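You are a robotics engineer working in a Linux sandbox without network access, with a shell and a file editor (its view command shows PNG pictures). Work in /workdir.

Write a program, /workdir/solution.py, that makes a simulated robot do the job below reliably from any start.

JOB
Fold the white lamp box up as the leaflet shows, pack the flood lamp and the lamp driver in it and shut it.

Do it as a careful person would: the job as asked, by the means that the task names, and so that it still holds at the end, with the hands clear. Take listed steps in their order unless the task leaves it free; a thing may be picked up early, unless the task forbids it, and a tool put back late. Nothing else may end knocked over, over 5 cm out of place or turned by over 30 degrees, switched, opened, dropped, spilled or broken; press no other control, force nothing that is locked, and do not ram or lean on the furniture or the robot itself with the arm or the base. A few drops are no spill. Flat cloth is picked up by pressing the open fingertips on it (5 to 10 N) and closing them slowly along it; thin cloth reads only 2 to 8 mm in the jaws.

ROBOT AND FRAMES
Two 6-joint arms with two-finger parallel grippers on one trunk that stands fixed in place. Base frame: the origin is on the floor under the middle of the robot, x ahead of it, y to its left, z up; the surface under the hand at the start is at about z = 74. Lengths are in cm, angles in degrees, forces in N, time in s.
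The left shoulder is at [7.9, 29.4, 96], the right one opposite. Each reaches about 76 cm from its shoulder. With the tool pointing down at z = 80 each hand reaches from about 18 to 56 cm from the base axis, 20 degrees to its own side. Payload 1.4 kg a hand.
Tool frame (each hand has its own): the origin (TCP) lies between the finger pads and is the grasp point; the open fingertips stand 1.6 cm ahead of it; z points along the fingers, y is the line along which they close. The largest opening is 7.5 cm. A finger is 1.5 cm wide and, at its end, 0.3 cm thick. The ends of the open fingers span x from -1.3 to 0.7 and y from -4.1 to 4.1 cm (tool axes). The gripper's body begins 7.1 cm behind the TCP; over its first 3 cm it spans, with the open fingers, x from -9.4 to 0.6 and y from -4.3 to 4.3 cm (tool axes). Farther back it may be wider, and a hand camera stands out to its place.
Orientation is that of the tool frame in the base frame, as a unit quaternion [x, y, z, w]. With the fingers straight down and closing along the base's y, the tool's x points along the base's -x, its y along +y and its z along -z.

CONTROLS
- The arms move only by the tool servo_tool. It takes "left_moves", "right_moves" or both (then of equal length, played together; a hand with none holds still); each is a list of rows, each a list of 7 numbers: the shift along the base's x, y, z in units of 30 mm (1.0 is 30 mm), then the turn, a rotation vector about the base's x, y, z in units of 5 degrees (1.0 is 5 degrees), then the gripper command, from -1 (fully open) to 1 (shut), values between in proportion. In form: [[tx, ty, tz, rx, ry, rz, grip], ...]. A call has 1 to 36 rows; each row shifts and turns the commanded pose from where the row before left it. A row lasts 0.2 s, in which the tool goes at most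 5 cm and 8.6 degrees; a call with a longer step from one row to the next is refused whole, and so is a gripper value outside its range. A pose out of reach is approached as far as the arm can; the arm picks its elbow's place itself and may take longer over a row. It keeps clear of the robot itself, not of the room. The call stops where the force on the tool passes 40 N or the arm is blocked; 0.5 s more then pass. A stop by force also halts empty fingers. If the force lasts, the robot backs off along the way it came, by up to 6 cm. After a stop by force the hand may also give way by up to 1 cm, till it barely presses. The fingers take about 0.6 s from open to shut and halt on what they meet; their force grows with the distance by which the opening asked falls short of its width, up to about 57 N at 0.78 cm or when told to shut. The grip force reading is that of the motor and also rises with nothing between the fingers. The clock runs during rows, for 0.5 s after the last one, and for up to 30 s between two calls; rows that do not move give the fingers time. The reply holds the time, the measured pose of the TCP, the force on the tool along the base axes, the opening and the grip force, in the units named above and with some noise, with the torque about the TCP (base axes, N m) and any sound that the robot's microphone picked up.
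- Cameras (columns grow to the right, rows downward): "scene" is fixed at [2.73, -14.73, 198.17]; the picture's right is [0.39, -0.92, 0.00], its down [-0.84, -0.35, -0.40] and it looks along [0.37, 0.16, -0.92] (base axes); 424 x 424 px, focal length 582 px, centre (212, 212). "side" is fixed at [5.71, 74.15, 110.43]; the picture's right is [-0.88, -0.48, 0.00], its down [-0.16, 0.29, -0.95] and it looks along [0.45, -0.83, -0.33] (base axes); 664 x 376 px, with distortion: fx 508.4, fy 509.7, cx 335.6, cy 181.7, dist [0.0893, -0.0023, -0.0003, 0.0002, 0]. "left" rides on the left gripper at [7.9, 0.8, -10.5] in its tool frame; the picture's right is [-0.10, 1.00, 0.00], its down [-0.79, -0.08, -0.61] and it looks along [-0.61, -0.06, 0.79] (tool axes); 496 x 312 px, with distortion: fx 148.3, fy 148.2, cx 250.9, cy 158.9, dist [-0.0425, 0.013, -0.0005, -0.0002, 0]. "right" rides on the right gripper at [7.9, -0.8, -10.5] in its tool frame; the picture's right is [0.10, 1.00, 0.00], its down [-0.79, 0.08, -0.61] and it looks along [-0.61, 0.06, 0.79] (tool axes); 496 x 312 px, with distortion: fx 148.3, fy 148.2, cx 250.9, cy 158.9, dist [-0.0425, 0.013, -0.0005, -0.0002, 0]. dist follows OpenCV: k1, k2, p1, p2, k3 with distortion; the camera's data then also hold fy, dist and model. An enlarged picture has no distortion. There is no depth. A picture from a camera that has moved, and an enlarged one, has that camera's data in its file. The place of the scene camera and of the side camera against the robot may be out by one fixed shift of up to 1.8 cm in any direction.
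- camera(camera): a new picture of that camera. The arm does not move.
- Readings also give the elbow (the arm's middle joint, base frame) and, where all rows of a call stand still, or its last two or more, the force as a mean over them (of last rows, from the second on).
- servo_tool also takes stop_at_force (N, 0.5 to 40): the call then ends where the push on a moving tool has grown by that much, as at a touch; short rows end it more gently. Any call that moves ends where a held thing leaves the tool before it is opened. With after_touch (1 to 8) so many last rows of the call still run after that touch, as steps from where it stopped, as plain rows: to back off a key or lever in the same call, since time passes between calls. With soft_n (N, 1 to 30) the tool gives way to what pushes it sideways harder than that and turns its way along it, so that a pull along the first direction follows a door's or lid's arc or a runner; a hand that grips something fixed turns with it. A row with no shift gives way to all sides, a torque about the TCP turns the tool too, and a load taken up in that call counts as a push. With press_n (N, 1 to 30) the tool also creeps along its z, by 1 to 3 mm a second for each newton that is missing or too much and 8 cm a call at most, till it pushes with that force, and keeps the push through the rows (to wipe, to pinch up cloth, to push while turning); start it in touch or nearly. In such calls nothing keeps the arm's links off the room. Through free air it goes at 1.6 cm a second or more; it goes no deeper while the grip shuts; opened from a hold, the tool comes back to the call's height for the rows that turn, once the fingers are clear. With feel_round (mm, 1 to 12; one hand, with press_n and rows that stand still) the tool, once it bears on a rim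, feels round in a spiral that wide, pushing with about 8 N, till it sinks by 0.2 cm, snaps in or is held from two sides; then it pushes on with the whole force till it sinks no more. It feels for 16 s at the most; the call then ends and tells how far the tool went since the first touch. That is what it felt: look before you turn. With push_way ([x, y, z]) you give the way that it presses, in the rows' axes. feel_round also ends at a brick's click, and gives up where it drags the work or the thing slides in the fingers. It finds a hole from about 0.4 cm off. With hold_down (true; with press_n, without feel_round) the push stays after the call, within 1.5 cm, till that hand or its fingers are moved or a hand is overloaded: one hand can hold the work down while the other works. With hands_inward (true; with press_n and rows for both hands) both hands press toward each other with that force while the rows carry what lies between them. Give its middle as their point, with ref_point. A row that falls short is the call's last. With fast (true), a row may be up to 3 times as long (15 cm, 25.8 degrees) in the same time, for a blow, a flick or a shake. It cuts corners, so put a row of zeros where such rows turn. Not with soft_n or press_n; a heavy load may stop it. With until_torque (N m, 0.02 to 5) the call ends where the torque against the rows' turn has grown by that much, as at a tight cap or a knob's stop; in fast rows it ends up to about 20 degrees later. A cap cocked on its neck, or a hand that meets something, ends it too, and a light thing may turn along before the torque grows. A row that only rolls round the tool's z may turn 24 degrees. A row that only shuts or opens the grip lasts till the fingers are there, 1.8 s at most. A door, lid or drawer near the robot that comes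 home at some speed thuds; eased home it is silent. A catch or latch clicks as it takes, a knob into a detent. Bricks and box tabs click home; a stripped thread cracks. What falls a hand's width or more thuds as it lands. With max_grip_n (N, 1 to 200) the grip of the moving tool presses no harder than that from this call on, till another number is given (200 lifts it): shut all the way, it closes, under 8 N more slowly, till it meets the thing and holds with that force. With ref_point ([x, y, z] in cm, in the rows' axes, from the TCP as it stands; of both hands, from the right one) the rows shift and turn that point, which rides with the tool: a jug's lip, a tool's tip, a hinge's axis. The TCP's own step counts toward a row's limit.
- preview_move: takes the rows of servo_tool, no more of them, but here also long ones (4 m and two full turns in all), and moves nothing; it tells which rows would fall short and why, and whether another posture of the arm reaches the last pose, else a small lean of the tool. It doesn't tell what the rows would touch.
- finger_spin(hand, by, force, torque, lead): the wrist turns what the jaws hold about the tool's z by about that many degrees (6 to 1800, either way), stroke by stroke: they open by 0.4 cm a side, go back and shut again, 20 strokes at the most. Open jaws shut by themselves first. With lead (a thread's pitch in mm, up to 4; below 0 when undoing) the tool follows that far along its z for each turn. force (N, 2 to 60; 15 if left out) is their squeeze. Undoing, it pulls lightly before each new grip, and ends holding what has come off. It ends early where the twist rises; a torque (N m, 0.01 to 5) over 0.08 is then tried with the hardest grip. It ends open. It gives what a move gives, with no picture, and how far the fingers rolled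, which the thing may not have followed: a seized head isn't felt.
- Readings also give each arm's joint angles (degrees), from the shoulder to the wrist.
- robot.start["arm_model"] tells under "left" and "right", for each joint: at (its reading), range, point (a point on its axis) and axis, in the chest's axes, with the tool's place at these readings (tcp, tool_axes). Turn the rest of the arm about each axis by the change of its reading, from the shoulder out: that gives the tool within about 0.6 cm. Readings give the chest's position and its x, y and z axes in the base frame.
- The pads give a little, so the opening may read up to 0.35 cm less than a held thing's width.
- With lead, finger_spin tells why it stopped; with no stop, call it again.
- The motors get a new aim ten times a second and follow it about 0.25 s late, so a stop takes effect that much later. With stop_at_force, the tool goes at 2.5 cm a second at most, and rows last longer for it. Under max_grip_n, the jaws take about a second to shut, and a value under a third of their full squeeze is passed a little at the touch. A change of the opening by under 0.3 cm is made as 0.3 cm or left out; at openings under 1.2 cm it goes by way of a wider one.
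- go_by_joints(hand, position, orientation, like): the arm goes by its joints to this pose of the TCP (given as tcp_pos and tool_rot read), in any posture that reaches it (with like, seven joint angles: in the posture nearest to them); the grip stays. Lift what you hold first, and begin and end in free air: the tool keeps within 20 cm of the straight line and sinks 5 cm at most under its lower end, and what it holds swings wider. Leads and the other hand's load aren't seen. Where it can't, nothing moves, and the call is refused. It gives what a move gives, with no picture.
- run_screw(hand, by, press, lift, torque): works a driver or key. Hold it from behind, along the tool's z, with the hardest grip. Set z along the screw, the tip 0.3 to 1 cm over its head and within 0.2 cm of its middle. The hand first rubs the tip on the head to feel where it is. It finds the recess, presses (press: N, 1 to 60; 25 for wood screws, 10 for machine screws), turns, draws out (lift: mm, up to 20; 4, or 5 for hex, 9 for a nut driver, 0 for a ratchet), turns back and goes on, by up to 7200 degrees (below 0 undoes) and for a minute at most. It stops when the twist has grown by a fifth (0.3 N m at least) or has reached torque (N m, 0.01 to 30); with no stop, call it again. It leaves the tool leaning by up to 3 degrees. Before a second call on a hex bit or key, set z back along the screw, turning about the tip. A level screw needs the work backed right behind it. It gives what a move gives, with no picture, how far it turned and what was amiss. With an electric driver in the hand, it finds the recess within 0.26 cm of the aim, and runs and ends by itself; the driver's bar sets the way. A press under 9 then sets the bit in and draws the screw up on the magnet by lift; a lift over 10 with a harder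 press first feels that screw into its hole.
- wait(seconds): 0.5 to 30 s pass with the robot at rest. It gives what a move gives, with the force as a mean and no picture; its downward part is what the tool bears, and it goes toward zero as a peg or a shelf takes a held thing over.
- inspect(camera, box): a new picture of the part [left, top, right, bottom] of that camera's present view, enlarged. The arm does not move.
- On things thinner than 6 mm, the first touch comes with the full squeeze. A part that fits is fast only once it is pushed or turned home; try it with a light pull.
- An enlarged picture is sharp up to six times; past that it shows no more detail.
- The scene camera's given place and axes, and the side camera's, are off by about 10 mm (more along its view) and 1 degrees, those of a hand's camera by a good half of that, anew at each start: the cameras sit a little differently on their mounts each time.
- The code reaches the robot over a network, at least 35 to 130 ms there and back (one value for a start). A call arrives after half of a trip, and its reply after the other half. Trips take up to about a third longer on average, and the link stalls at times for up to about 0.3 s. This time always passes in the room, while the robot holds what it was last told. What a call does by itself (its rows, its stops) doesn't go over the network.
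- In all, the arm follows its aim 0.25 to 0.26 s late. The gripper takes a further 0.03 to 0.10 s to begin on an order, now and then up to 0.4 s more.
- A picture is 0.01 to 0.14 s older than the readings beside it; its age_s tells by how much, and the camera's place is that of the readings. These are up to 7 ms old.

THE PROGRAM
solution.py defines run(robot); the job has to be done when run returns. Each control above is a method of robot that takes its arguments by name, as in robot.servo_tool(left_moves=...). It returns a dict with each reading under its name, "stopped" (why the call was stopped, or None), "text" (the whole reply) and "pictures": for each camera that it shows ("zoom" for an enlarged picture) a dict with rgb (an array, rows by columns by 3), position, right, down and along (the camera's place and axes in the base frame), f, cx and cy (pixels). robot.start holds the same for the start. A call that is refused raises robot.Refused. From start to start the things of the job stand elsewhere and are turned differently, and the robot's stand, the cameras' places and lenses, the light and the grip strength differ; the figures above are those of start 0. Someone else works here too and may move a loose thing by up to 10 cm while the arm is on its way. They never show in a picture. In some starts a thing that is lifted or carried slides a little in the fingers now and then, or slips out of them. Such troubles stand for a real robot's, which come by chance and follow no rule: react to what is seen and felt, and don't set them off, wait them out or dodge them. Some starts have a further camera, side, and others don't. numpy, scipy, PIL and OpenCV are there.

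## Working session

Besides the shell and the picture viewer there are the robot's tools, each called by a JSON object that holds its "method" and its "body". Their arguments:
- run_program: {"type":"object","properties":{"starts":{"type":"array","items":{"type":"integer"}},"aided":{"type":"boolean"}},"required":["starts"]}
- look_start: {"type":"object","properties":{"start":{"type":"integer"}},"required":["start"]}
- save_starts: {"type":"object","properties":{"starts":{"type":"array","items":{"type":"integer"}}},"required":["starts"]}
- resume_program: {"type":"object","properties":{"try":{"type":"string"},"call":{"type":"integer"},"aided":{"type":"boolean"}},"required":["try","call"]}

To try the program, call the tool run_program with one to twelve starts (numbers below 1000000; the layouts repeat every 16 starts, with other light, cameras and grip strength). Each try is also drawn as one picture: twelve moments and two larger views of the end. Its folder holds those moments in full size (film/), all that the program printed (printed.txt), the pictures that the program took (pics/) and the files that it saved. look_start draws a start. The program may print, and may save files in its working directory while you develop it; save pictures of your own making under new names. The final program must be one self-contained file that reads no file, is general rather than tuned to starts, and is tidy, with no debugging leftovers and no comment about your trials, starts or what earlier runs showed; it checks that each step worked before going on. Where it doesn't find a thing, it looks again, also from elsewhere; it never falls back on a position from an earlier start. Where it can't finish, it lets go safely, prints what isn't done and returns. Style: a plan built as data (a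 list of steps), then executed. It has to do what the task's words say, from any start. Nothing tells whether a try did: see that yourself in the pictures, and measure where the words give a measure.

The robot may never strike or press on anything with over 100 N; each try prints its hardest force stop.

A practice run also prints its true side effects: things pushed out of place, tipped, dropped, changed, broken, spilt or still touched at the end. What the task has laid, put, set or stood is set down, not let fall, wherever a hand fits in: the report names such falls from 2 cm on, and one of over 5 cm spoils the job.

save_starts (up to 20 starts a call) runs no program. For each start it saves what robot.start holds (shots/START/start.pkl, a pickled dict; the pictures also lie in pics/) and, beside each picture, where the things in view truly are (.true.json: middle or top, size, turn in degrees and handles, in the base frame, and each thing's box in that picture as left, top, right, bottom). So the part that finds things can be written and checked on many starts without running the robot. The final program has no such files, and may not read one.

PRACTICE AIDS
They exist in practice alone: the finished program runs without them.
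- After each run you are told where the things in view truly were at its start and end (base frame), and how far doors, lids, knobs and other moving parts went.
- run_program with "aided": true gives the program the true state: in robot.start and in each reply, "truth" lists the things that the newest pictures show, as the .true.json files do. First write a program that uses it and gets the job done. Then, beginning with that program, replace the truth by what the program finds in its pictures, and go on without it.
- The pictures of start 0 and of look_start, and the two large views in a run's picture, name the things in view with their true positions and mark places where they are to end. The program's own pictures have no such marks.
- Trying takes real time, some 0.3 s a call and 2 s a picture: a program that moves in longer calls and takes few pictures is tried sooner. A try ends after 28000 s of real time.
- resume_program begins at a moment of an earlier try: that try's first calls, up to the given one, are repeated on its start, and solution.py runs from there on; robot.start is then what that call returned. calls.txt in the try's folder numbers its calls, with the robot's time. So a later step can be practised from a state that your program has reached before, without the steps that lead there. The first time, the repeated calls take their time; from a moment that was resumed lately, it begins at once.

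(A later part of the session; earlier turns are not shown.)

View /workdir/pics/m.png

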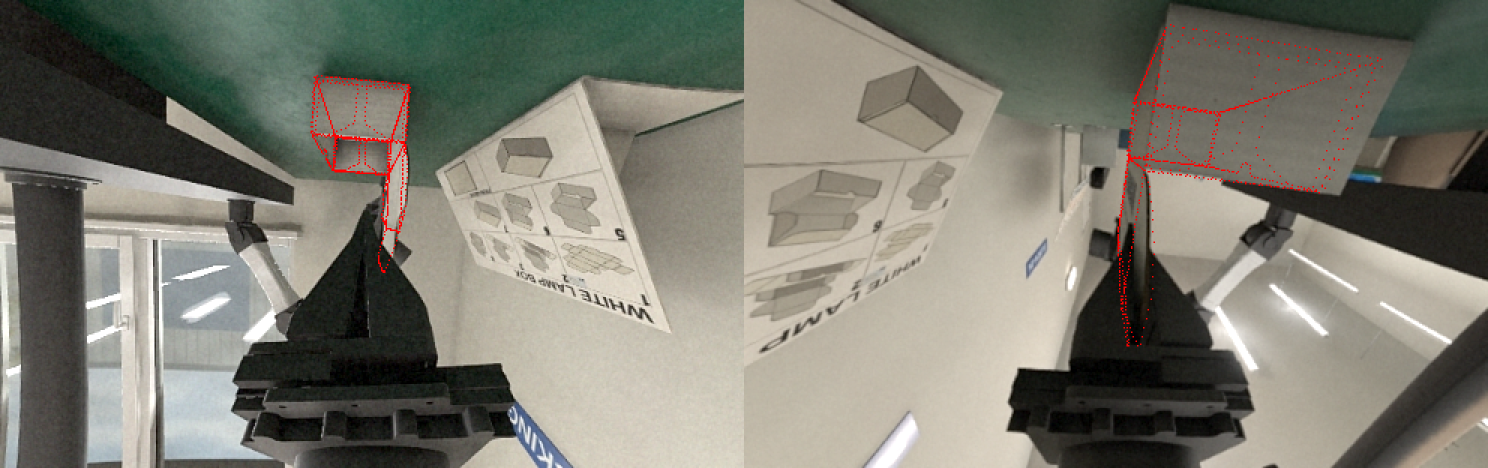

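```bash
cd /workdir; for r in 060_start202 052_start94; do echo == $r; awk '/ DO 29/{f=1} / DO 30/{f=0} f' runs/$r/log.txt | grep -v SEE | sed -E 's/ (front|back|lfe|lbe|rfe|rbe|lo|lt|li|ro|rt|ri)=-?[0-9]+//g; s/  +/ /g' | cut -c1-170; done; echo; for d in runs/05[2-4]_* runs/060_*; do awk '/ DO 2[78]/{f=1} / DO 29/{f=2} / DO 30/{f=0} f==1&&/SAW/{a=$5" "$6" "$7} f==2&&/SAW/&&!b{b=$5" "$6" "$7" "$NF} END{if(b)print FILENAME, "before", a, "| held", b}' $d/log.txt; done | sed 's/runs.//; s/.log.txt//' | awk '{print}' | head -50
```

```text
== 060_start202
269:528s DO 29 fold the left wing in
270:533s r[ 4.8 -16.2 11.6]e[-0.3 -0.2 -0.4]F[-2 2 0] l[ 2.1 20.9 14.9]e[ 0.1 -0.1 -0.1]F[-1 -1 -1] box 40.2 -0.7 2 t0 tuck=-1
271:535s r[ 4.9 -6.2 9.9]e[-0.2 0. -0.1]F[1 0 0] box 40.2 -0.7 2 t0 tuck=-1
272:538s r[ 5.2 -6.1 9.9]e[ 0.1 0.1 -0.1]F[1 0 0] box 40.2 -0.6 2 t0 lid=1 tuck=-1
274:538s SAW (39.2,0.4,1.2) err -0.1 1.4 0.3 0.000/0.55
275:541s l[ 7.5 15.6 9.9]e[-0.1 0.1 -0.6]F[ 0 -1 0] box 40.2 -0.6 2 t0 lid=1 tuck=-1
276:542s l[ 7.6 11.2 9.7]e[-0. 0. -0.1]F[2 0 0] box 40.2 -0.6 2 t0 lid=1 tuck=-1
277:548s l[5. 5.1 9.8]e[ 0.3 0.2 -0. ]F[-2 2 1] box 40.4 -0.8 1 t0 tuck=-1 lw=135
278:553s l[ 2.2 20.8 15.2]e[ 0.2 -0.2 0.2]F[0 0 0] box 40.4 -0.8 1 t0 tuck=-1 lw=73
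279:556s l[-3.3 21.5 13.7]e[-0.3 0. -0.3]F[2 1 0] box 40.4 -0.8 1 t0 tuck=-1 lw=73
281:556s SAW (39.3,-0.8,1.2) err -0.2 0.3 1.3 rw+5 0.000/0.73
281:556s DO 29 fold the left wing in
282:561s l[ 7.3 15.7 9.8]e[-0.3 0.2 -0.7]F[-2 -1 0] box 40.4 -0.8 1 t0 tuck=-1 lw=73
283:563s l[ 7.5 11.3 9.5]e[-0.1 0.1 -0.3]F[ 2 0 -1] box 40.4 -0.8 1 t0 tuck=-1 lw=73
284:568s l[4.9 4.5 9.9]e[ 0.2 -0.4 0.1]F[-2 2 1] box 40.3 -0.8 1 t0 tuck=-1 lw=163 rw=2
285:573s l[ 2.2 20.8 15.1]e[ 0.2 -0.2 0.1]F[0 1 0] box 40.3 -0.8 1 t0 tuck=-1 lw=89 rw=2
286:576s l[-3.4 21.5 13.6]e[-0.4 -0. -0.4]F[ 1 -1 0] box 40.3 -0.8 1 t0 tuck=-1 lw=89 rw=2
288:576s SAW (39.2,-0.8,1.5) err -0.2 0.3 1.6 rw+7 0.000/0.72
== 052_start94
281:540s DO 29 fold the left wing in
282:545s r[ 5.3 -15.9 11.9]e[ 0.2 0.1 -0.1]F[0 1 0] l[ 1.9 20.9 15.1]e[-0.1 -0.1 0.1]F[-1 -2 1] box 38.9 -0.5 -3 t0
283:547s r[ 4.8 -6.3 9.6]e[-0.4 -0.1 -0.4]F[ 0 -1 1] box 38.9 0.9 0 t0 rw=2
284:551s r[ 5.3 -6.3 9.7]e[ 0.2 -0.1 -0.3]F[-1 0 2] box 38.5 1.0 -2 t0 rw=1
286:551s SAW (38.3,1.6,-0.6) err 0.0 -0.1 -0.8 tuck+14 lw+5 rw+5 0.006/0.56
287:553s l[ 7.2 15.6 9.9]e[-0.4 0.1 -0.6]F[-1 -2 0] box 38.5 1.0 -2 t0 rw=1
288:554s l[ 7.4 11. 9.7]e[-0.2 -0.2 -0.1]F[ 1 1 -1] box 38.5 1.0 -2 t0 rw=1
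289:560s l[ 4.9 4.4 10.1]e[ 0.2 -0.6 0.3]F[-2 -1 -1] box 36.9 -0.3 10 t0 lw=1 rw=14
290:564s l[ 2.2 20.7 15.2]e[ 0.2 -0.3 0.2]F[-1 0 -1] box 36.8 -0.3 11 t0 lw=1 rw=14
291:567s l[-3.2 21.3 14. ]e[-0.2 -0.2 0. ]F[1 1 0] box 36.8 -0.3 11 t0 lw=1 rw=14
293:567s SAW (36.7,0.5,12.7) err 0.0 0.2 -0.4 tuck+13 lw+6 0.011/0.71
293:567s DO 29 set the box square before the robot
294:572s r[ -1.4 -21.4 15.4]e[0.4 0.2 0.4]F[ 0 1 -1] box 36.7 -0.2 10 t0 lw=1
295:577s l[-5.7 3.2 7.6]e[-0.5 0.3 -0.4]F[-1 0 1] r[-10.1 -23. 16. ]e[-0.1 -0.1 0. ]F[-1 0 0] box 36.7 -0.2 10 t0 lid=1 lw=1
296:580s l[-5.4 2.3 3.9]e[ 0. -0.5 -0.1]F[-1 1 4] box 37.0 -0.2 10 t0 lw=1
297:584s l[-0.4 2.2 9.2]e[ 0.3 -0.4 0.2]F[ 0 0 -1] box 40.4 -0.3 -4 t0 lw=1
298:587s l[ 0.7 15.9 12.9]e[-0.1 0.2 -0.1]F[2 0 0] box 40.4 -0.3 -4 t0 lw=1
300:587s SAW (39.9,0.5,-2.1) err -0.3 0.0 -0.3 tuck+8 lw+6 rw+7 0.000/0.81
300:587s DO 29 fold the left wing in
301:592s r[ 4.8 -16.1 11.5]e[-0.3 -0.1 -0.5]F[-1 1 0] l[ 1.9 21. 15. ]e[-0.1 0. 0. ]F[-1 0 0] box 40.4 -0.3 -4 t0 lw=1
302:593s r[ 4.9 -6.2 9.8]e[-0.2 0. -0.2]F[1 0 1] box 40.4 -0.3 -4 t0 lw=1
303:597s r[ 5.4 -6.1 9.9]e[ 0.3 0. -0.1]F[ 0 -1 1] box 40.4 -0.3 -4 t0 lw=1
305:597s SAW (40.2,0.4,-2.7) err 0.0 -0.1 -0.9 tuck+8 rw+7 0.001/0.53
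306:599s l[ 7.4 15.5 10.1]e[-0.2 0.1 -0.4]F[-2 -1 0] box 40.4 -0.3 -4 t0 lw=1
307:601s l[ 7.3 11.1 9.8]e[-0.3 -0.1 -0. ]F[ 2 0 -1] box 40.4 -0.3 -4 t0 lw=1
308:606s l[4.6 4.5 9.8]e[-0.2 -0.4 0. ]F[-2 1 2] box 40.3 -0.3 -4 t0 lw=170
309:611s l[ 2.3 20.8 15.2]e[ 0.3 -0.2 0.2]F[-1 2 1] box 40.3 -0.3 -4 t0 lw=93
310:614s l[-3.1 21.5 13.8]e[-0.1 -0. -0.2]F[1 0 0] box 40.3 -0.3 -4 t0 lw=93
312:614s SAW (40.2,0.4,-2.2) err 0.1 -0.1 -0.4 tuck+8 lw+5 rw+8 0.000/0.70

052_start80 before -0.5 -0.1 0.2 | held -0.1 0.2 -0.2 0.004/0.57
052_start81 before -0.5 -0.2 0.4 | held 0.2 0.2 0.8 0.003/0.59
052_start83 before -0.4 -0.3 -0.3 | held -0.1 0.1 0.3 0.003/0.61
052_start84 before -0.3 0.3 0.9 | held -0.3 0.5 0.7 0.002/0.64
052_start85 before -0.4 0.1 1.2 | held -0.1 0.3 1.4 0.001/0.57
052_start86 before -0.2 -0.1 0.1 | held 0.0 0.3 0.2 0.002/0.60
052_start87 before -0.7 -0.3 0.9 | held -0.4 0.1 1.2 0.003/0.58
052_start88 before -0.1 0.1 0.7 | held 0.0 0.4 0.3 0.002/0.61
052_start89 before -0.6 -0.2 0.1 | held -0.0 0.3 0.6 0.002/0.57
052_start90 before -0.5 0.2 0.4 | held -0.0 0.4 -0.2 0.001/0.63
052_start92 before -0.7 0.4 0.8 | held -0.3 0.4 0.6 0.001/0.61
052_start94 before -0.5 -0.0 -0.7 | held 0.0 -0.1 -0.8 0.006/0.56
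053_start101 before -0.4 0.0 0.3 | held 0.1 0.3 0.1 0.004/0.59
053_start103 before -0.6 -0.2 -0.4 | held -0.2 0.0 0.1 0.003/0.59
053_start106 before -0.5 0.2 -0.5 | held -0.2 0.3 -0.7 0.000/0.62
053_start107 before -0.5 0.1 0.3 | held -0.5 0.1 -0.1 0.002/0.60
053_start109 before -0.6 -0.0 0.6 | held -0.4 0.2 0.1 0.002/0.57
053_start111 before -0.1 -0.1 0.4 | held -0.1 0.1 -0.1 0.001/0.59
053_start120 before -0.9 0.1 -0.0 | held -0.5 0.4 -0.6 0.001/0.62
053_start123 before -0.6 0.1 0.5 | held 0.1 0.1 0.3 0.000/0.57
053_start98 before -0.3 -0.0 0.0 | held -0.1 0.3 0.7 0.002/0.60
053_start99 before -0.5 -0.1 0.7 | held 0.1 0.4 1.2 0.005/0.65
054_start104 before -0.3 0.1 -0.0 | held -0.2 0.4 -0.4 0.002/0.63
054_start124 before -0.5 0.1 0.1 | held -0.4 0.3 0.3 0.001/0.57
054_start127 before -0.2 -0.0 -0.7 | held -0.1 0.3 5.2 0.000/0.56
054_start129 before -0.4 -0.1 0.7 | held 0.0 0.2 0.2 0.002/0.61
054_start130 before -0.6 -0.2 0.4 | held 0.0 0.2 0.6 0.001/0.58
054_start132 before -0.6 -0.1 0.1 | held -0.4 0.3 -0.6 0.000/0.61
054_start133 before -0.7 0.3 0.1 | held 0.1 0.2 0.4 0.003/0.54
054_start135 before -0.6 -0.2 1.0 | held -0.1 0.1 0.5 0.001/0.57
054_start136 before -0.3 -0.0 -0.5 | held -0.1 0.3 -1.0 0.004/0.61
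054_start137 before -0.7 -0.1 1.2 | held -0.3 -0.2 0.2 0.002/0.70
060_start202 before -0.4 0.2 0.8 | held -0.1 1.4 0.3 0.000/0.55
060_start205 before -0.8 0.1 -0.6 | held -0.2 0.2 -0.5 0.002/0.58
060_start298 before -0.5 0.2 -0.2 | held -0.3 0.5 -0.2 0.000/0.67
060_start300 before -0.9 0.0 -0.5 | held -0.8 0.0 -0.3 0.006/0.71
060_start301 before -0.6 -0.1 -0.2 | held -0.2 0.1 -0.3 0.000/0.61
```

```bash
cd /workdir; awk '{printf "%s:%s%s ", $1, int($2), ($4=="servo_tool"?"":"(" substr($4,1,1) ")")} END{print ""}' runs/059_start205/calls.txt | cut -c900-; ls runs/059_start205/pics | tail -60 | grep png | tr '\n' ' '; ls runs/059_start205/film; for d in runs/05[2-4]_* runs/060_*; do awk '/ DO 32 shut/{f=1;n=0} f&&/l\[.*r\[/{n++; if(n==2){match($0,/r\[[^]]*\]e\[[^]]*\]/); print FILENAME, substr($0,RSTART,RLENGTH), $0~/lid=/?substr($0,index($0,"lid="),17):""}}' $d/log.txt; done | sed 's/runs.//; s/.log.txt//; s/  */ /g'
```

```text
20:229 121:231 122:231(c) 123:231(c) 124:235 125:242 126:244 127:244(c) 128:245(c) 129:250 130:256 131:258 132:258(c) 133:258(c) 134:264 135:270 136:271 137:273 138:273(c) 139:273(c) 140:278 141:280 142:283 143:283(c) 144:283(c) 145:288 146:291 147:294 148:294(c) 149:294(c) 150:298 151:300 152:305 153:307 154:309 155:309(c) 156:309(c) 157:313 158:315 159:319 160:320 161:321 162:323 163:323(c) 164:323(c) 165:326(g) 166:328 167:331 168:334 169:338(w) 170:340 171:340(c) 172:340(c) 173:346 174:348 175:352 176:354 177:355 178:357 179:358 180:360 181:361 182:364(w) 183:365 184:368 185:368(c) 186:368(c) 187:373(g) 188:376 189:380 190:381 191:383 192:385 193:386 194:387 195:390(w) 196:391 197:394 198:394(c) 199:394(c) 200:401 201:405 202:406 203:408 204:410 205:411 206:412 207:415(w) 208:417 209:420 210:420(c) 211:420(c) 212:428 213:428(g) 214:430 215:430(c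) 216:430(c) 217:448 218:448 219:450 220:451 
137_left.png 138_right.png 143_left.png 144_right.png 150_left.png 151_right.png 156_left.png 157_right.png 162_left.png 163_right.png 169_left.png 170_right.png 174_left.png 175_right.png 180_left.png 181_right.png 188_left.png 189_right.png 197_left.png 198_right.png 206_left.png 207_right.png 221_left.png 222_right.png 235_left.png 236_right.png 248_left.png 249_right.png 254_left.png 255_right.png 00_0s.png
01_22s.png
02_40s.png
03_72s.png
04_99s.png
05_131s.png
06_157s.png
07_201s.png
08_256s.png
09_321s.png
10_377s.png
11_451s.png
052_start80 r[-1.2 -1. 9.5]e[ 0.7 -0. 0.4] lid=64 tuck=112 l
052_start81 r[-1.2 -1. 9.5]e[0.7 0. 0.4] lid=63 tuck=108 l
052_start83 r[-1.4 -1. 9.4]e[0.5 0. 0.3] lid=65 tuck=112 l
052_start84 r[-1.4 -1.1 9.3]e[ 0.5 -0.1 0.3] lid=67 tuck=112 l
052_start85 r[-1.3 -1. 9.3]e[ 0.6 -0. 0.2] lid=66 tuck=110 l
052_start86 r[-1.4 -1. 9.4]e[ 0.5 -0. 0.4] lid=65 tuck=113 l
052_start87 r[-1.4 -1.2 9.3]e[ 0.5 -0.1 0.3] lid=66 tuck=110 l
052_start88 r[-1.3 -1.1 9.4]e[ 0.6 -0.1 0.4] lid=65 tuck=112 l
052_start89 r[-1.2 -1. 9.4]e[ 0.7 -0.1 0.4] lid=65 tuck=107 l
052_start90 r[-1.5 -1.1 9.3]e[ 0.4 -0. 0.2] lid=68 tuck=107 l
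052_start92 r[-1.4 -1.1 9.3]e[ 0.5 -0.1 0.3] lid=67 tuck=107 l
052_start94 r[-1.5 -1.1 9.3]e[ 0.4 -0.1 0.2] lid=67 tuck=115 l
053_start101 r[-1.3 -1.1 9.3]e[ 0.6 -0.1 0.3] lid=66 tuck=110 l
053_start103 r[-1.5 -1. 9.3]e[0.4 0. 0.3] lid=67 tuck=110 l
053_start106 r[-1.5 -1.1 9.3]e[ 0.4 -0.1 0.3] lid=67 tuck=111 l
053_start107 r[-1.4 -1.1 9.2]e[ 0.5 -0. 0.1] lid=66 tuck=106 l
053_start109 r[-1.2 -0.9 9.3]e[0.6 0.1 0.3] lid=65 tuck=109 l
053_start111 r[-1.4 -1.2 9.3]e[ 0.5 -0.2 0.2] lid=66 tuck=107 l
053_start120 r[-1.2 -1.1 9.5]e[ 0.7 -0.1 0.5] lid=64 tuck=113 l
053_start123 r[-1.3 -1. 9.2]e[ 0.6 -0. 0.2] lid=66 tuck=114 l
053_start98 r[-1.4 -1. 9.4]e[ 0.5 -0. 0.3] lid=66 tuck=107 l
053_start99 r[-1.5 -1. 9.3]e[ 0.4 -0. 0.2] lid=66 tuck=109 l
054_start124 r[-1.2 -1. 9.2]e[0.7 0. 0.2] lid=67 tuck=105 l
054_start127 r[-1.9 -1.2 8.7]e[ 0. -0.2 -0.3] lid=12 tuck=84 lf
054_start127 r[-1.5 -1.1 9.2]e[ 0.4 -0.1 0.2] lid=68 tuck=112 l
054_start129 r[-1.3 -1.2 9.3]e[ 0.6 -0.2 0.3] lid=65 tuck=106 l
054_start130 r[-1.4 -1.1 9.2]e[ 0.5 -0.1 0.1] lid=68 tuck=104 l
054_start132 r[-1.3 -1. 9.4]e[0.6 0. 0.3] lid=65 tuck=107 l
054_start133 r[-1.4 -1.2 9.3]e[ 0.5 -0.2 0.3] lid=67 tuck=113 l
054_start135 r[-1.3 -1. 9.3]e[ 0.6 -0. 0.2] lid=65 tuck=116 l
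054_start137 r[-1.4 -1.1 9.4]e[ 0.5 -0. 0.3] lid=67 tuck=109 l
060_start202 r[-1.5 -1.2 9.1]e[ 0.4 -0.2 0.1] lid=68 tuck=110 l
060_start205 r[-1.4 -1.1 9.3]e[ 0.5 -0.1 0.3] lid=67 tuck=110 l
060_start298 r[-1.3 -0.9 9.3]e[0.6 0.1 0.3] lid=66 tuck=112 l
060_start300 r[ 2.1 -0.4 11.6]e[4. 0.5 2.5] lid=24 tuck=121 l
060_start300 r[ 2.1 -0.5 11.7]e[3.9 0.6 2.7] lid=24 tuck=121 l
060_start300 r[ 2.2 -0.5 11.7]e[4.1 0.5 2.6] lid=24 tuck=118 l
060_start301 r[-1.4 -1.1 9.2]e[ 0.5 -0.1 0.2] lid=67 tuck=110 l
```

```bash
cd /workdir; wc -l src/*; cat src/h_shut.py
```

```text
   95 src/a_core.py
  205 src/b_arms.py
   85 src/c_model.py
  117 src/d_view.py
   59 src/d_witems.py
  126 src/e_eyes.py
  224 src/e_track.py
  154 src/f_job.py
   89 src/f_kblank.py
  162 src/f_litems.py
  302 src/g_fold.py
  105 src/h_shut.py
   79 src/z_run.py
   22 src/zz_run.py
 1824 total
LID_X, LID_HINGE = HALF_WIDTH, HEIGHT + 0.1
BESIDE_LID = (2, 21, 15, -80, 0, 55)
WING_OVERFOLD, TUCK_OVERFOLD = 165, 125
SHUT_Y = -1


def across_lid(stages):
    """Poses of a hand that reaches in from the side and closes across the upright lid.

    A stage: how far the front and the rear pad are before the lid, the fingertips' y and z, and their push toward the middle.
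    """
    def pose(front, rear, y, z, push=0):
        return LID_X - (front + rear) / 2, y, z, -90, 0, 75, front - rear, (0, -push, 0)
    return [pose(*stage) for stage in stages]


def hold_lid(job, side):
    """Pinches the lid across its flat wing."""
    job.steady(side, [BESIDE_LID] + across_lid([(2, -2, 16, 12), (2, -2, 6.2, 10)]), across_lid([(0, 0, 6.2, 10)] * 5), BESIDE_LID,
               across_lid([(1.5, -1.5, 6.2, 10)] * 3 + [(1.5, -1.5, 15.5, 11)]) + [BESIDE_LID])


def hold_front(job, side):
    """Pinches the front wall."""
    def pose(z, gap):
        return -HALF_WIDTH, 4 + (z - 4.5) * 0.5, z, -90, 0, 32, gap
    beside = (-5, 19, 15, -75, 0, 40, 3.5)
    job.steady(side, [beside, pose(9, 3.5), pose(4.5, 3.5)], [pose(4.5, 0)] * 5, BESIDE_LID, [pose(4.5, 3)] * 3 + [pose(10, 3), beside])


def fold_wing(job, side):
    """The front fingertip sweeps a wing round till it nearly lies on the lid, which the rear finger backs."""
    def stage(angle, push=0):
        radius = np.interp(angle, (135, 165), (3.4, 3.0))
        front = radius * sin(angle) + np.interp(angle, (0, 90, 180), (-0.6, 0, 0.2))
        rear = min(front, np.interp(angle, (135, 160), (-1.3, -0.2)))
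        return front, rear, WING_HINGE + radius * cos(angle) + np.interp(angle, (0, 90, 180), (0, 0.45, 0)), 9.8, push * (angle > 80)
    other_flat = job.angles[f'{NAME[-side]} wing'] < 15
    (hold_lid if other_flat else hold_front)(job, -side)
    job.go({side: [BESIDE_LID] + across_lid([(-2.5, -2.5, 15.5, 10.5)])}, step=2.5, max_grip_n=200)
    job.go({side: across_lid([(-2.5, -2.5, 11.2, 9.8)])}, step=1)
    job.go({side: across_lid([stage(angle, 2) for angle in between(0, WING_OVERFOLD)] + [stage(WING_OVERFOLD, 2)] * 8)}, step=0.8)
    job.go({side: across_lid([stage(angle) for angle in between(WING_OVERFOLD, 70)] + [(3.2, -1.2, 16, 12)]) + [BESIDE_LID]}, step=1.5)
    job.go({side: [BESIDE_BOX]})
    job.see({f'{NAME[side]} wing': 86})


def way_of(angle):
    """The direction of a panel that is turned this far from upright toward the front."""
    return vec(-sin(angle), 0, cos(angle))


def on_lid(lid, y, posture, force=0.0, radius=7.5, off=0.0):
    """A fingertip on the outside of the lid."""
    normal = way_of(lid - 90)
    return (*(vec(LID_X, y, LID_HINGE) + radius * way_of(lid) + (0.45 + off) * normal), *posture, 0, -force * normal)


def on_tuck(lid, tuck, y, posture, force=0.0, radius=4.0, off=0.0):
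    """A fingertip on the outside of the tuck flap."""
    normal = way_of(lid + tuck - 90)
    tip = vec(LID_X, y, LID_HINGE) + LID_DEPTH * way_of(lid) + radius * way_of(lid + tuck) + (0.45 + off) * normal
    return (*tip, *posture, 0, -force * normal)


def lid_angle(job):
    return job.angles['lid'] + job.angles['back'] - 90


def fold_tuck(job):
    """A fingertip sweeps the tuck flap forward and down."""
    (hold_lid if job.angles['right wing'] < 15 else hold_front)(job, RIGHT)
    lid, start, posture = lid_angle(job), max(job.angles['tuck'] - 15, -3), (0, -5, 55)
    job.go({LEFT: [(6, 18, 20, *posture), on_tuck(lid, start, 9, posture, off=2), on_tuck(lid, start, 2, posture, off=1.5)]})
    way = [on_tuck(lid, angle, 2, posture, 2) for angle in between(start, TUCK_OVERFOLD)]
    job.go({LEFT: way + way[-1:] * 3}, step=1.0)
    job.go({LEFT: [on_tuck(lid, angle, 2, posture) for angle in between(TUCK_OVERFOLD, 50)] + [(0, 17, 22, *posture)]}, step=2)
    job.see({'tuck': 65})


def shut_lid(job):
    """The left fingertip steers the tuck flap in behind the front wall; the right one follows the lid and presses it down.

    The two stay in one line, so that they do not turn the box.
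    """
    job.let_go()
    job.see()
    lid, tuck = lid_angle(job), job.angles['tuck']
    steering, pressing = (-70, -25, 35), (0, 0, 50)
    steer, follow = partial(on_tuck, y=SHUT_Y, posture=steering, radius=3.7), partial(on_lid, y=-SHUT_Y, posture=pressing)
    lids = between(np.clip(lid + 15, 18, 58), 60, 8)
    over_lid = [follow(lid, y=y, radius=radius, off=2.5) for y, radius in ((12, 12), (4, 11.5), (-SHUT_Y, 10))]
    job.go({LEFT: [(-2, 16, 22, *steering)], RIGHT: [(5, 19, 18, *pressing), *over_lid, follow(lid, off=2)]})
    job.go({LEFT: [steer(lid, tuck, off=1.5)]})
    job.go({LEFT: [steer(lid + share * 4, tuck + share * (90 - tuck), force=share) for share in (0, 0.5, 1)]
            + [steer(min(lid + 8, 58), 105, force=1.3), steer(lids[0] - 3, 116, force=1.3)]}, step=0.6)
    job.go({RIGHT: [follow(lids[0] - 8)]}, step=1.0)
    job.go({LEFT: [steer(angle, 116, force=1.3) for angle in lids], RIGHT: [follow(angle, force=1.2) for angle in (*lids, 66, 72)]}, step=0.7)
    job.go({LEFT: [(x, SHUT_Y, z, *steering) for x, z in ((-5, 8), (-8, 9))]}, step=0.8)
    job.go({LEFT: [(-6, 18, 14, *steering)]})
    job.go({RIGHT: [follow(angle, force=force) for angle, force in ((82, 2), (90, 3), (92, 6))]}, step=0.6)
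    job.arms.call('wait', seconds=4)
    job.go({RIGHT: [follow(90), follow(90, off=3), (-2, 18, 14, *pressing)]}, step=1.5)
    job.go({side: [job.stand_by(side)] for side in NAME})
    job.see({'lid': 91, 'tuck': 88})
```

```bash
cd /workdir; cat src/f_job.py src/z_run.py src/zz_run.py
```

```text
class Table:
    """What the pictures have shown of the table: where it is bare, and where its near edge and its ends are."""

    def __init__(self, views, blank):
        self.grid = table_grid(1.0)
        bare = np.zeros(self.grid.shape[:2], bool)
        for view in views:
            bare |= view.read(view.card(), view.project(self.grid)) < -0.9
        bare = cv2.medianBlur(np.uint8(bare), 3)
        self.edge = float(np.percentile(np.argmax(bare[:, 26:106], axis=0), 30))
        self.bare = cv2.morphologyEx(bare | self.covered([blank], 1.0), cv2.MORPH_CLOSE, np.ones((11, 11)))
        self.bare[self.grid[..., 0] < self.edge] = 0
        self.room = cv2.distanceTransform(self.bare, cv2.DIST_L2, 5)
        self.ends = self.grid[0, np.flatnonzero(self.bare[38:56].mean(axis=0) > 0.5)[[0, -1]], 1]
        ahead = self.bare | (self.grid[..., 0] < self.edge + 20) | (np.abs(self.grid[..., 1]) > 40)
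        self.room_ahead = cv2.distanceTransform(np.uint8(ahead), cv2.DIST_L2, 5)

    def cells(self, points):
        return (np.asarray(points)[..., 1::-1] - self.grid[0, 0, 1::-1]).astype(np.float32)

    def covered(self, frames, margin):
        """The cells that the flat blank covers, or nearly, in any of these places."""
        outside = np.ones(self.grid.shape[:2], np.uint8)
        for frame in frames:
            for panel in PANELS.values():
                cv2.fillPoly(outside, [np.int32(self.cells(frame.to_base(np.c_[panel[3], np.zeros(len(panel[3]))])).round())], 0)
        return np.uint8(cv2.distanceTransform(outside, cv2.DIST_L2, 5) <= margin)

    def read(self, image, points):
        return View.read(image, self.cells(np.reshape(points, (-1, 3))) + 0.5).min()

    def clearance(self, frame):
        return self.read(self.room_ahead, frame.to_base(OUTLINE))

    def has_room(self, pose):
        """Whether the fingertips are over bare table, and the hand clear of what stands behind."""
        return self.read(self.room, pose.tip) > 2.5 and self.read(self.room_ahead, pose.tip + pose.axes @ vec(-9.8, 0, -5.9)) > 1

    def clears(self, pose):
        """Whether the whole hand stays between the table's ends, where there may be a wall, and before what stands behind."""
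        hand = (np.vstack(hand_parts(pose.gap, True)) - TIP) @ pose.axes.T + pose.tip
        return self.ends[0] + 0.5 < hand[:, 1].min() and hand[:, 1].max() < self.ends[1] - 0.5 and self.read(self.room_ahead, hand) > 0.5

    def backed_off(self, frame, clearance):
        """The frame, drawn toward the robot till the flat blank is that far from whatever stands behind it."""
        for back in np.arange(0, 20, 0.25):
            drawn = Frame(frame.x - back, frame.y, frame.yaw)
            if self.clearance(drawn) >= clearance:
                return drawn
        return frame

    def route(self, start, goal):
        """Places of the blank on its way to the goal."""
        first, last, spin = start.to_base(MIDDLE), goal.to_base(MIDDLE), wrap(goal.yaw - start.yaw)
        count = int(max(abs(spin) / 5, np.linalg.norm(last - first) / 2)) + 1
        route = [start]
        for k in range(1, count + 1):
            yaw = start.yaw + spin * k / count
            frame = Frame(*(first + (last - first) * k / count - turn(z=yaw) @ MIDDLE)[:2], yaw)
            route.append(self.backed_off(frame, min(2.5, self.clearance(start) + 0.5 * k)))
        return route


BASE = Frame()
STAND_BY, FAR_ASIDE = (32, 24, 16, 0, 0, 0), (34, 34, 16, 0, 0, 0)
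LOOKOUTS = ((32, 17, 20, 0, -5, 5), (42, 33, 15, 0, -22, 0), (29, 30, 15, 0, 12, 0), (36, 13, 21, 0, -25, 10), (37, 30, 12, 75, 5, 0))


class Hold(NamedTuple):
    """A hand that steadies the box: its way there and back, and where the box stood."""
    side: int
    way_in: list
    way_out: list
    box: Frame


class Job:
    """The robot, and what it knows of the box and the things."""

    def __init__(self, robot):
        self.robot, self.arms = robot, Arms(robot)
        self.eyes = Eyes(robot, self.arms)
        self.box, self.angles, self.usual, self.views = None, dict.fromkeys(CREASES, 0.0), (), []
        self.table, self.goal, self.hold = None, None, None
        self.items, self.packed, self.locked = {}, set(), set()

    def go(self, ways, frame=None, **pace):
        """Moves the hands through poses, given as such or as the arguments of Frame.pose."""
        frame = frame or self.box
        return self.arms.move({side: [pose if isinstance(pose, Pose) else frame.pose(side, *pose) for pose in way]
                               for side, way in ways.items()}, **pace)

    def look_from(self, pose, frame=BASE):
        self.go({side: [(*pose, WIDEST)] for side in NAME}, frame, step=4.5)
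        return [self.eyes.look(side) for side in NAME]

    def stand_by(self, side):
        """A pose up and out of the way."""
        return BASE.pose(side, *STAND_BY, self.arms[side].aim.gap)

    def touch_down(self, poses):
        """The fingertips feel for the table at these poses."""
        self.go({side: [pose, pose._replace(push=vec(0, 0, -12))] for side, pose in poses.items()}, step=0.45)
        self.eyes.felt(poses)

    def see(self, usual=(), from_here=True):
        """Finds the box and the angles of its creases anew. usual: the angles that the last action usually leaves."""
        self.usual, angles = usual, {**self.angles, **dict(usual)}
        fast = [name for name in CREASES for side in self.locked
                if name in ('front', 'back') or name.startswith(NAME[side]) and 'wing' not in name]
        movable = [name for name in CREASES if name not in fast and 'top' not in name]
        loose = [name for name in movable if name in usual or name in ('front', 'back') and angles[name] > 30]
        states = [vec(self.box.x, self.box.y, self.box.yaw, *(known[name] for name in CREASES)) for known in [angles] + [self.angles] * bool(usual)]
        spread = vec(0.6, 0.6, 2, *(0.3 if name in fast else 2 if 'top' in name else 10 if name in usual else 4 for name in CREASES))
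        for lookout in [None] * from_here + [STAND_BY, LOOKOUTS[0]]:
            if lookout:
                self.let_go()
            self.views = self.look_from(lookout) if lookout else [self.eyes.look(side) for side in NAME]
            fit = Fit(self.views, self.table, states[0], spread)
            fit.settle([fit.search(state) for state in states] if lookout else states, movable if lookout else loose)
            if fit.agrees():
                self.box, self.angles = Frame(*fit.state[:3]), dict(zip(CREASES, fit.state[3:]))
                return
        raise Trouble('the box is not to be made out')

    def holds(self, side, way_in):
        """Whether this hand has this hold, and the box has not slid away under it."""
        tip = self.arms[side].aim.tip
        return bool(self.hold) and self.hold[:2] == (side, way_in) \
            and np.linalg.norm(self.box.from_base(tip) - self.hold.box.from_base(tip)) < 1.8

    def steady(self, side, way_in, grip, other, way_out=None, turned=0):
        """One hand takes hold of the box, unless it has that hold already, while the other goes to its own start.

        The poses are given in the box frame, turned by this angle.
        """
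        for _ in range(3):
            if self.holds(side, way_in):
                return
            self.let_go()
            frame = self.box.moved(0, 0, turned)
            self.go({side: way_in[:-1], -side: [other]}, frame)
            self.go({side: way_in[-1:]}, frame, step=2)
            self.go({side: grip}, frame, step=0.45, max_grip_n=20)
            self.hold = Hold(side, way_in, [frame.pose(side, *pose) for pose in way_out or way_in[::-1]], self.box)
            self.see()
        if not self.holds(side, way_in):
            raise Trouble('the box gets away from the hand that is to steady it')

    def let_go(self):
        """The hand that steadies the box leaves it."""
        if self.hold:
            hold, self.hold = self.hold, None
            self.go({hold.side: hold.way_out}, step=3, max_grip_n=200)
class Step(NamedTuple):
    """What is to be done, how, and by what it is known to be done; needs: the steps whose results each try relies on."""
    title: str
    action: Callable
    done: Callable
    tries: int = 3
    needs: tuple = ()


def at_least(angle, *names):
    return lambda job: sum(job.angles[name] for name in names) >= angle


SQUARE = Step('set the box square before the robot', square_box, square)


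def parking_step(name):
    return Step(f'set the {name} aside', partial(park, name=name), partial(parked, name=name), 8)


def wall_steps():
    lay = Step('lay the flat box crosswise', place_blank, blank_placed, 10)
    end = Step('lift the end of the lid', flick_tuck, at_least(15, 'back', 'lid', 'tuck'), 6)
    back = Step('raise the back wall', lift_back, at_least(30, 'back'), 3, (end,))
    front = Step('raise the front wall', flick_front, at_least(24, 'front'), 6)
    both = Step('fold the front and back walls up', fold_front_and_back, lambda job: min(job.angles['front'], job.angles['back']) > 62, 2)
    return [lay, end, back, front, both, SQUARE]


def ear_step(side, wall):
    name = f'{NAME[side]} {wall} ear'
    return Step(f'fold the {name} in', partial(fold_ear, side=side, wall=wall), at_least(76, name), 3, (SQUARE,))


def side_steps(side):
    name = f'{NAME[side]} side wall'
    outer, top, inner = (f'{NAME[side]} {part}' for part in ('outer', 'top', 'inner'))
    front = Step('set the front wall upright', partial(right_front, side=side), at_least(85, 'front'), 3, (SQUARE,))
    back = Step('set the back wall upright', partial(right_back, side=side), at_least(85, 'back'), 3, (SQUARE,))
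    end = Step(f'lift the end of the {name}', partial(flick_side, side=side), at_least(20, outer, top, inner), 6, (SQUARE,))
    lift = Step(f'raise the {name}', partial(lift_side, side=side), at_least(30, outer), 3, (end, SQUARE))
    crease = Step(f'crease the top of the {name}', partial(crease_top, side=side), at_least(62, top, inner), 2, (SQUARE,))
    roll = Step(f'roll the {name} over the ears', partial(roll_side, side=side), at_least(250, outer, top, inner), 3, (SQUARE,))
    lock = Step(f'lock the {name}', partial(press_home, side=side), lambda job: side in job.locked, 2, (roll,))
    return [front, back, end, lift, crease, roll, lock]


def packing_step(name):
    return Step(f'pack the {name}', partial(pack, name=name), lambda job: name in job.packed, 6, (parking_step(name),))


def lid_steps():
    left, right = (Step(f'fold the {NAME[side]} wing in', partial(fold_wing, side=side), at_least(76, f'{NAME[side]} wing'), 4, (SQUARE,))
                   for side in (LEFT, RIGHT))
    tuck = Step('fold the tuck flap', fold_tuck, at_least(50, 'tuck'), 3, (SQUARE,))
    return [left, tuck, right, Step('shut the lid', shut_lid, at_least(85, 'lid'), 3, (left, tuck, right, SQUARE))]


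def make_plan():
    return [Step('find the flat box', survey, lambda job: job.table is not None, 2),
            parking_step(DRIVER), parking_step(LAMP),
            *wall_steps(),
            *(ear_step(side, wall) for side in (LEFT, RIGHT) for wall in ('back', 'front')),
            *side_steps(RIGHT), *side_steps(LEFT),
            packing_step(LAMP), packing_step(DRIVER),
            *lid_steps()]


def carry_out(job, step):
    for _ in range(step.tries):
        if step.done(job):
            return
        for earlier in step.needs:
            carry_out(job, earlier)
        step.action(job)
    if job.usual and not step.done(job):
        job.see(job.usual, from_here=False)
    if not step.done(job):
        raise Trouble(f'could not {step.title}')
def leave(job):
    """Sets down what is carried, lets go and draws both hands clear."""
    with suppress(Trouble):
        job.let_go()
    for side, arm in job.arms.items():
        with suppress(Trouble):
            if arm.gap > arm.aim.gap + 2:
                job.go({side: [arm.aim._replace(tip=vec(*arm.aim.tip[:2], TABLE + 0.8))]}, step=0.5, stop_at_force=10)
            drop_hold(job, side)
            job.go({side: [job.stand_by(side)]})


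def run(robot):
    job, plan = Job(robot), make_plan()
    for number, step in enumerate(plan):
        try:
            carry_out(job, step)
        except Trouble as trouble:
            leave(job)
            print(f'Stopped: {trouble}. Not done:', '; '.join(later.title for later in plan[number:]))
            return
    print('The box is folded up, packed and shut.')
```

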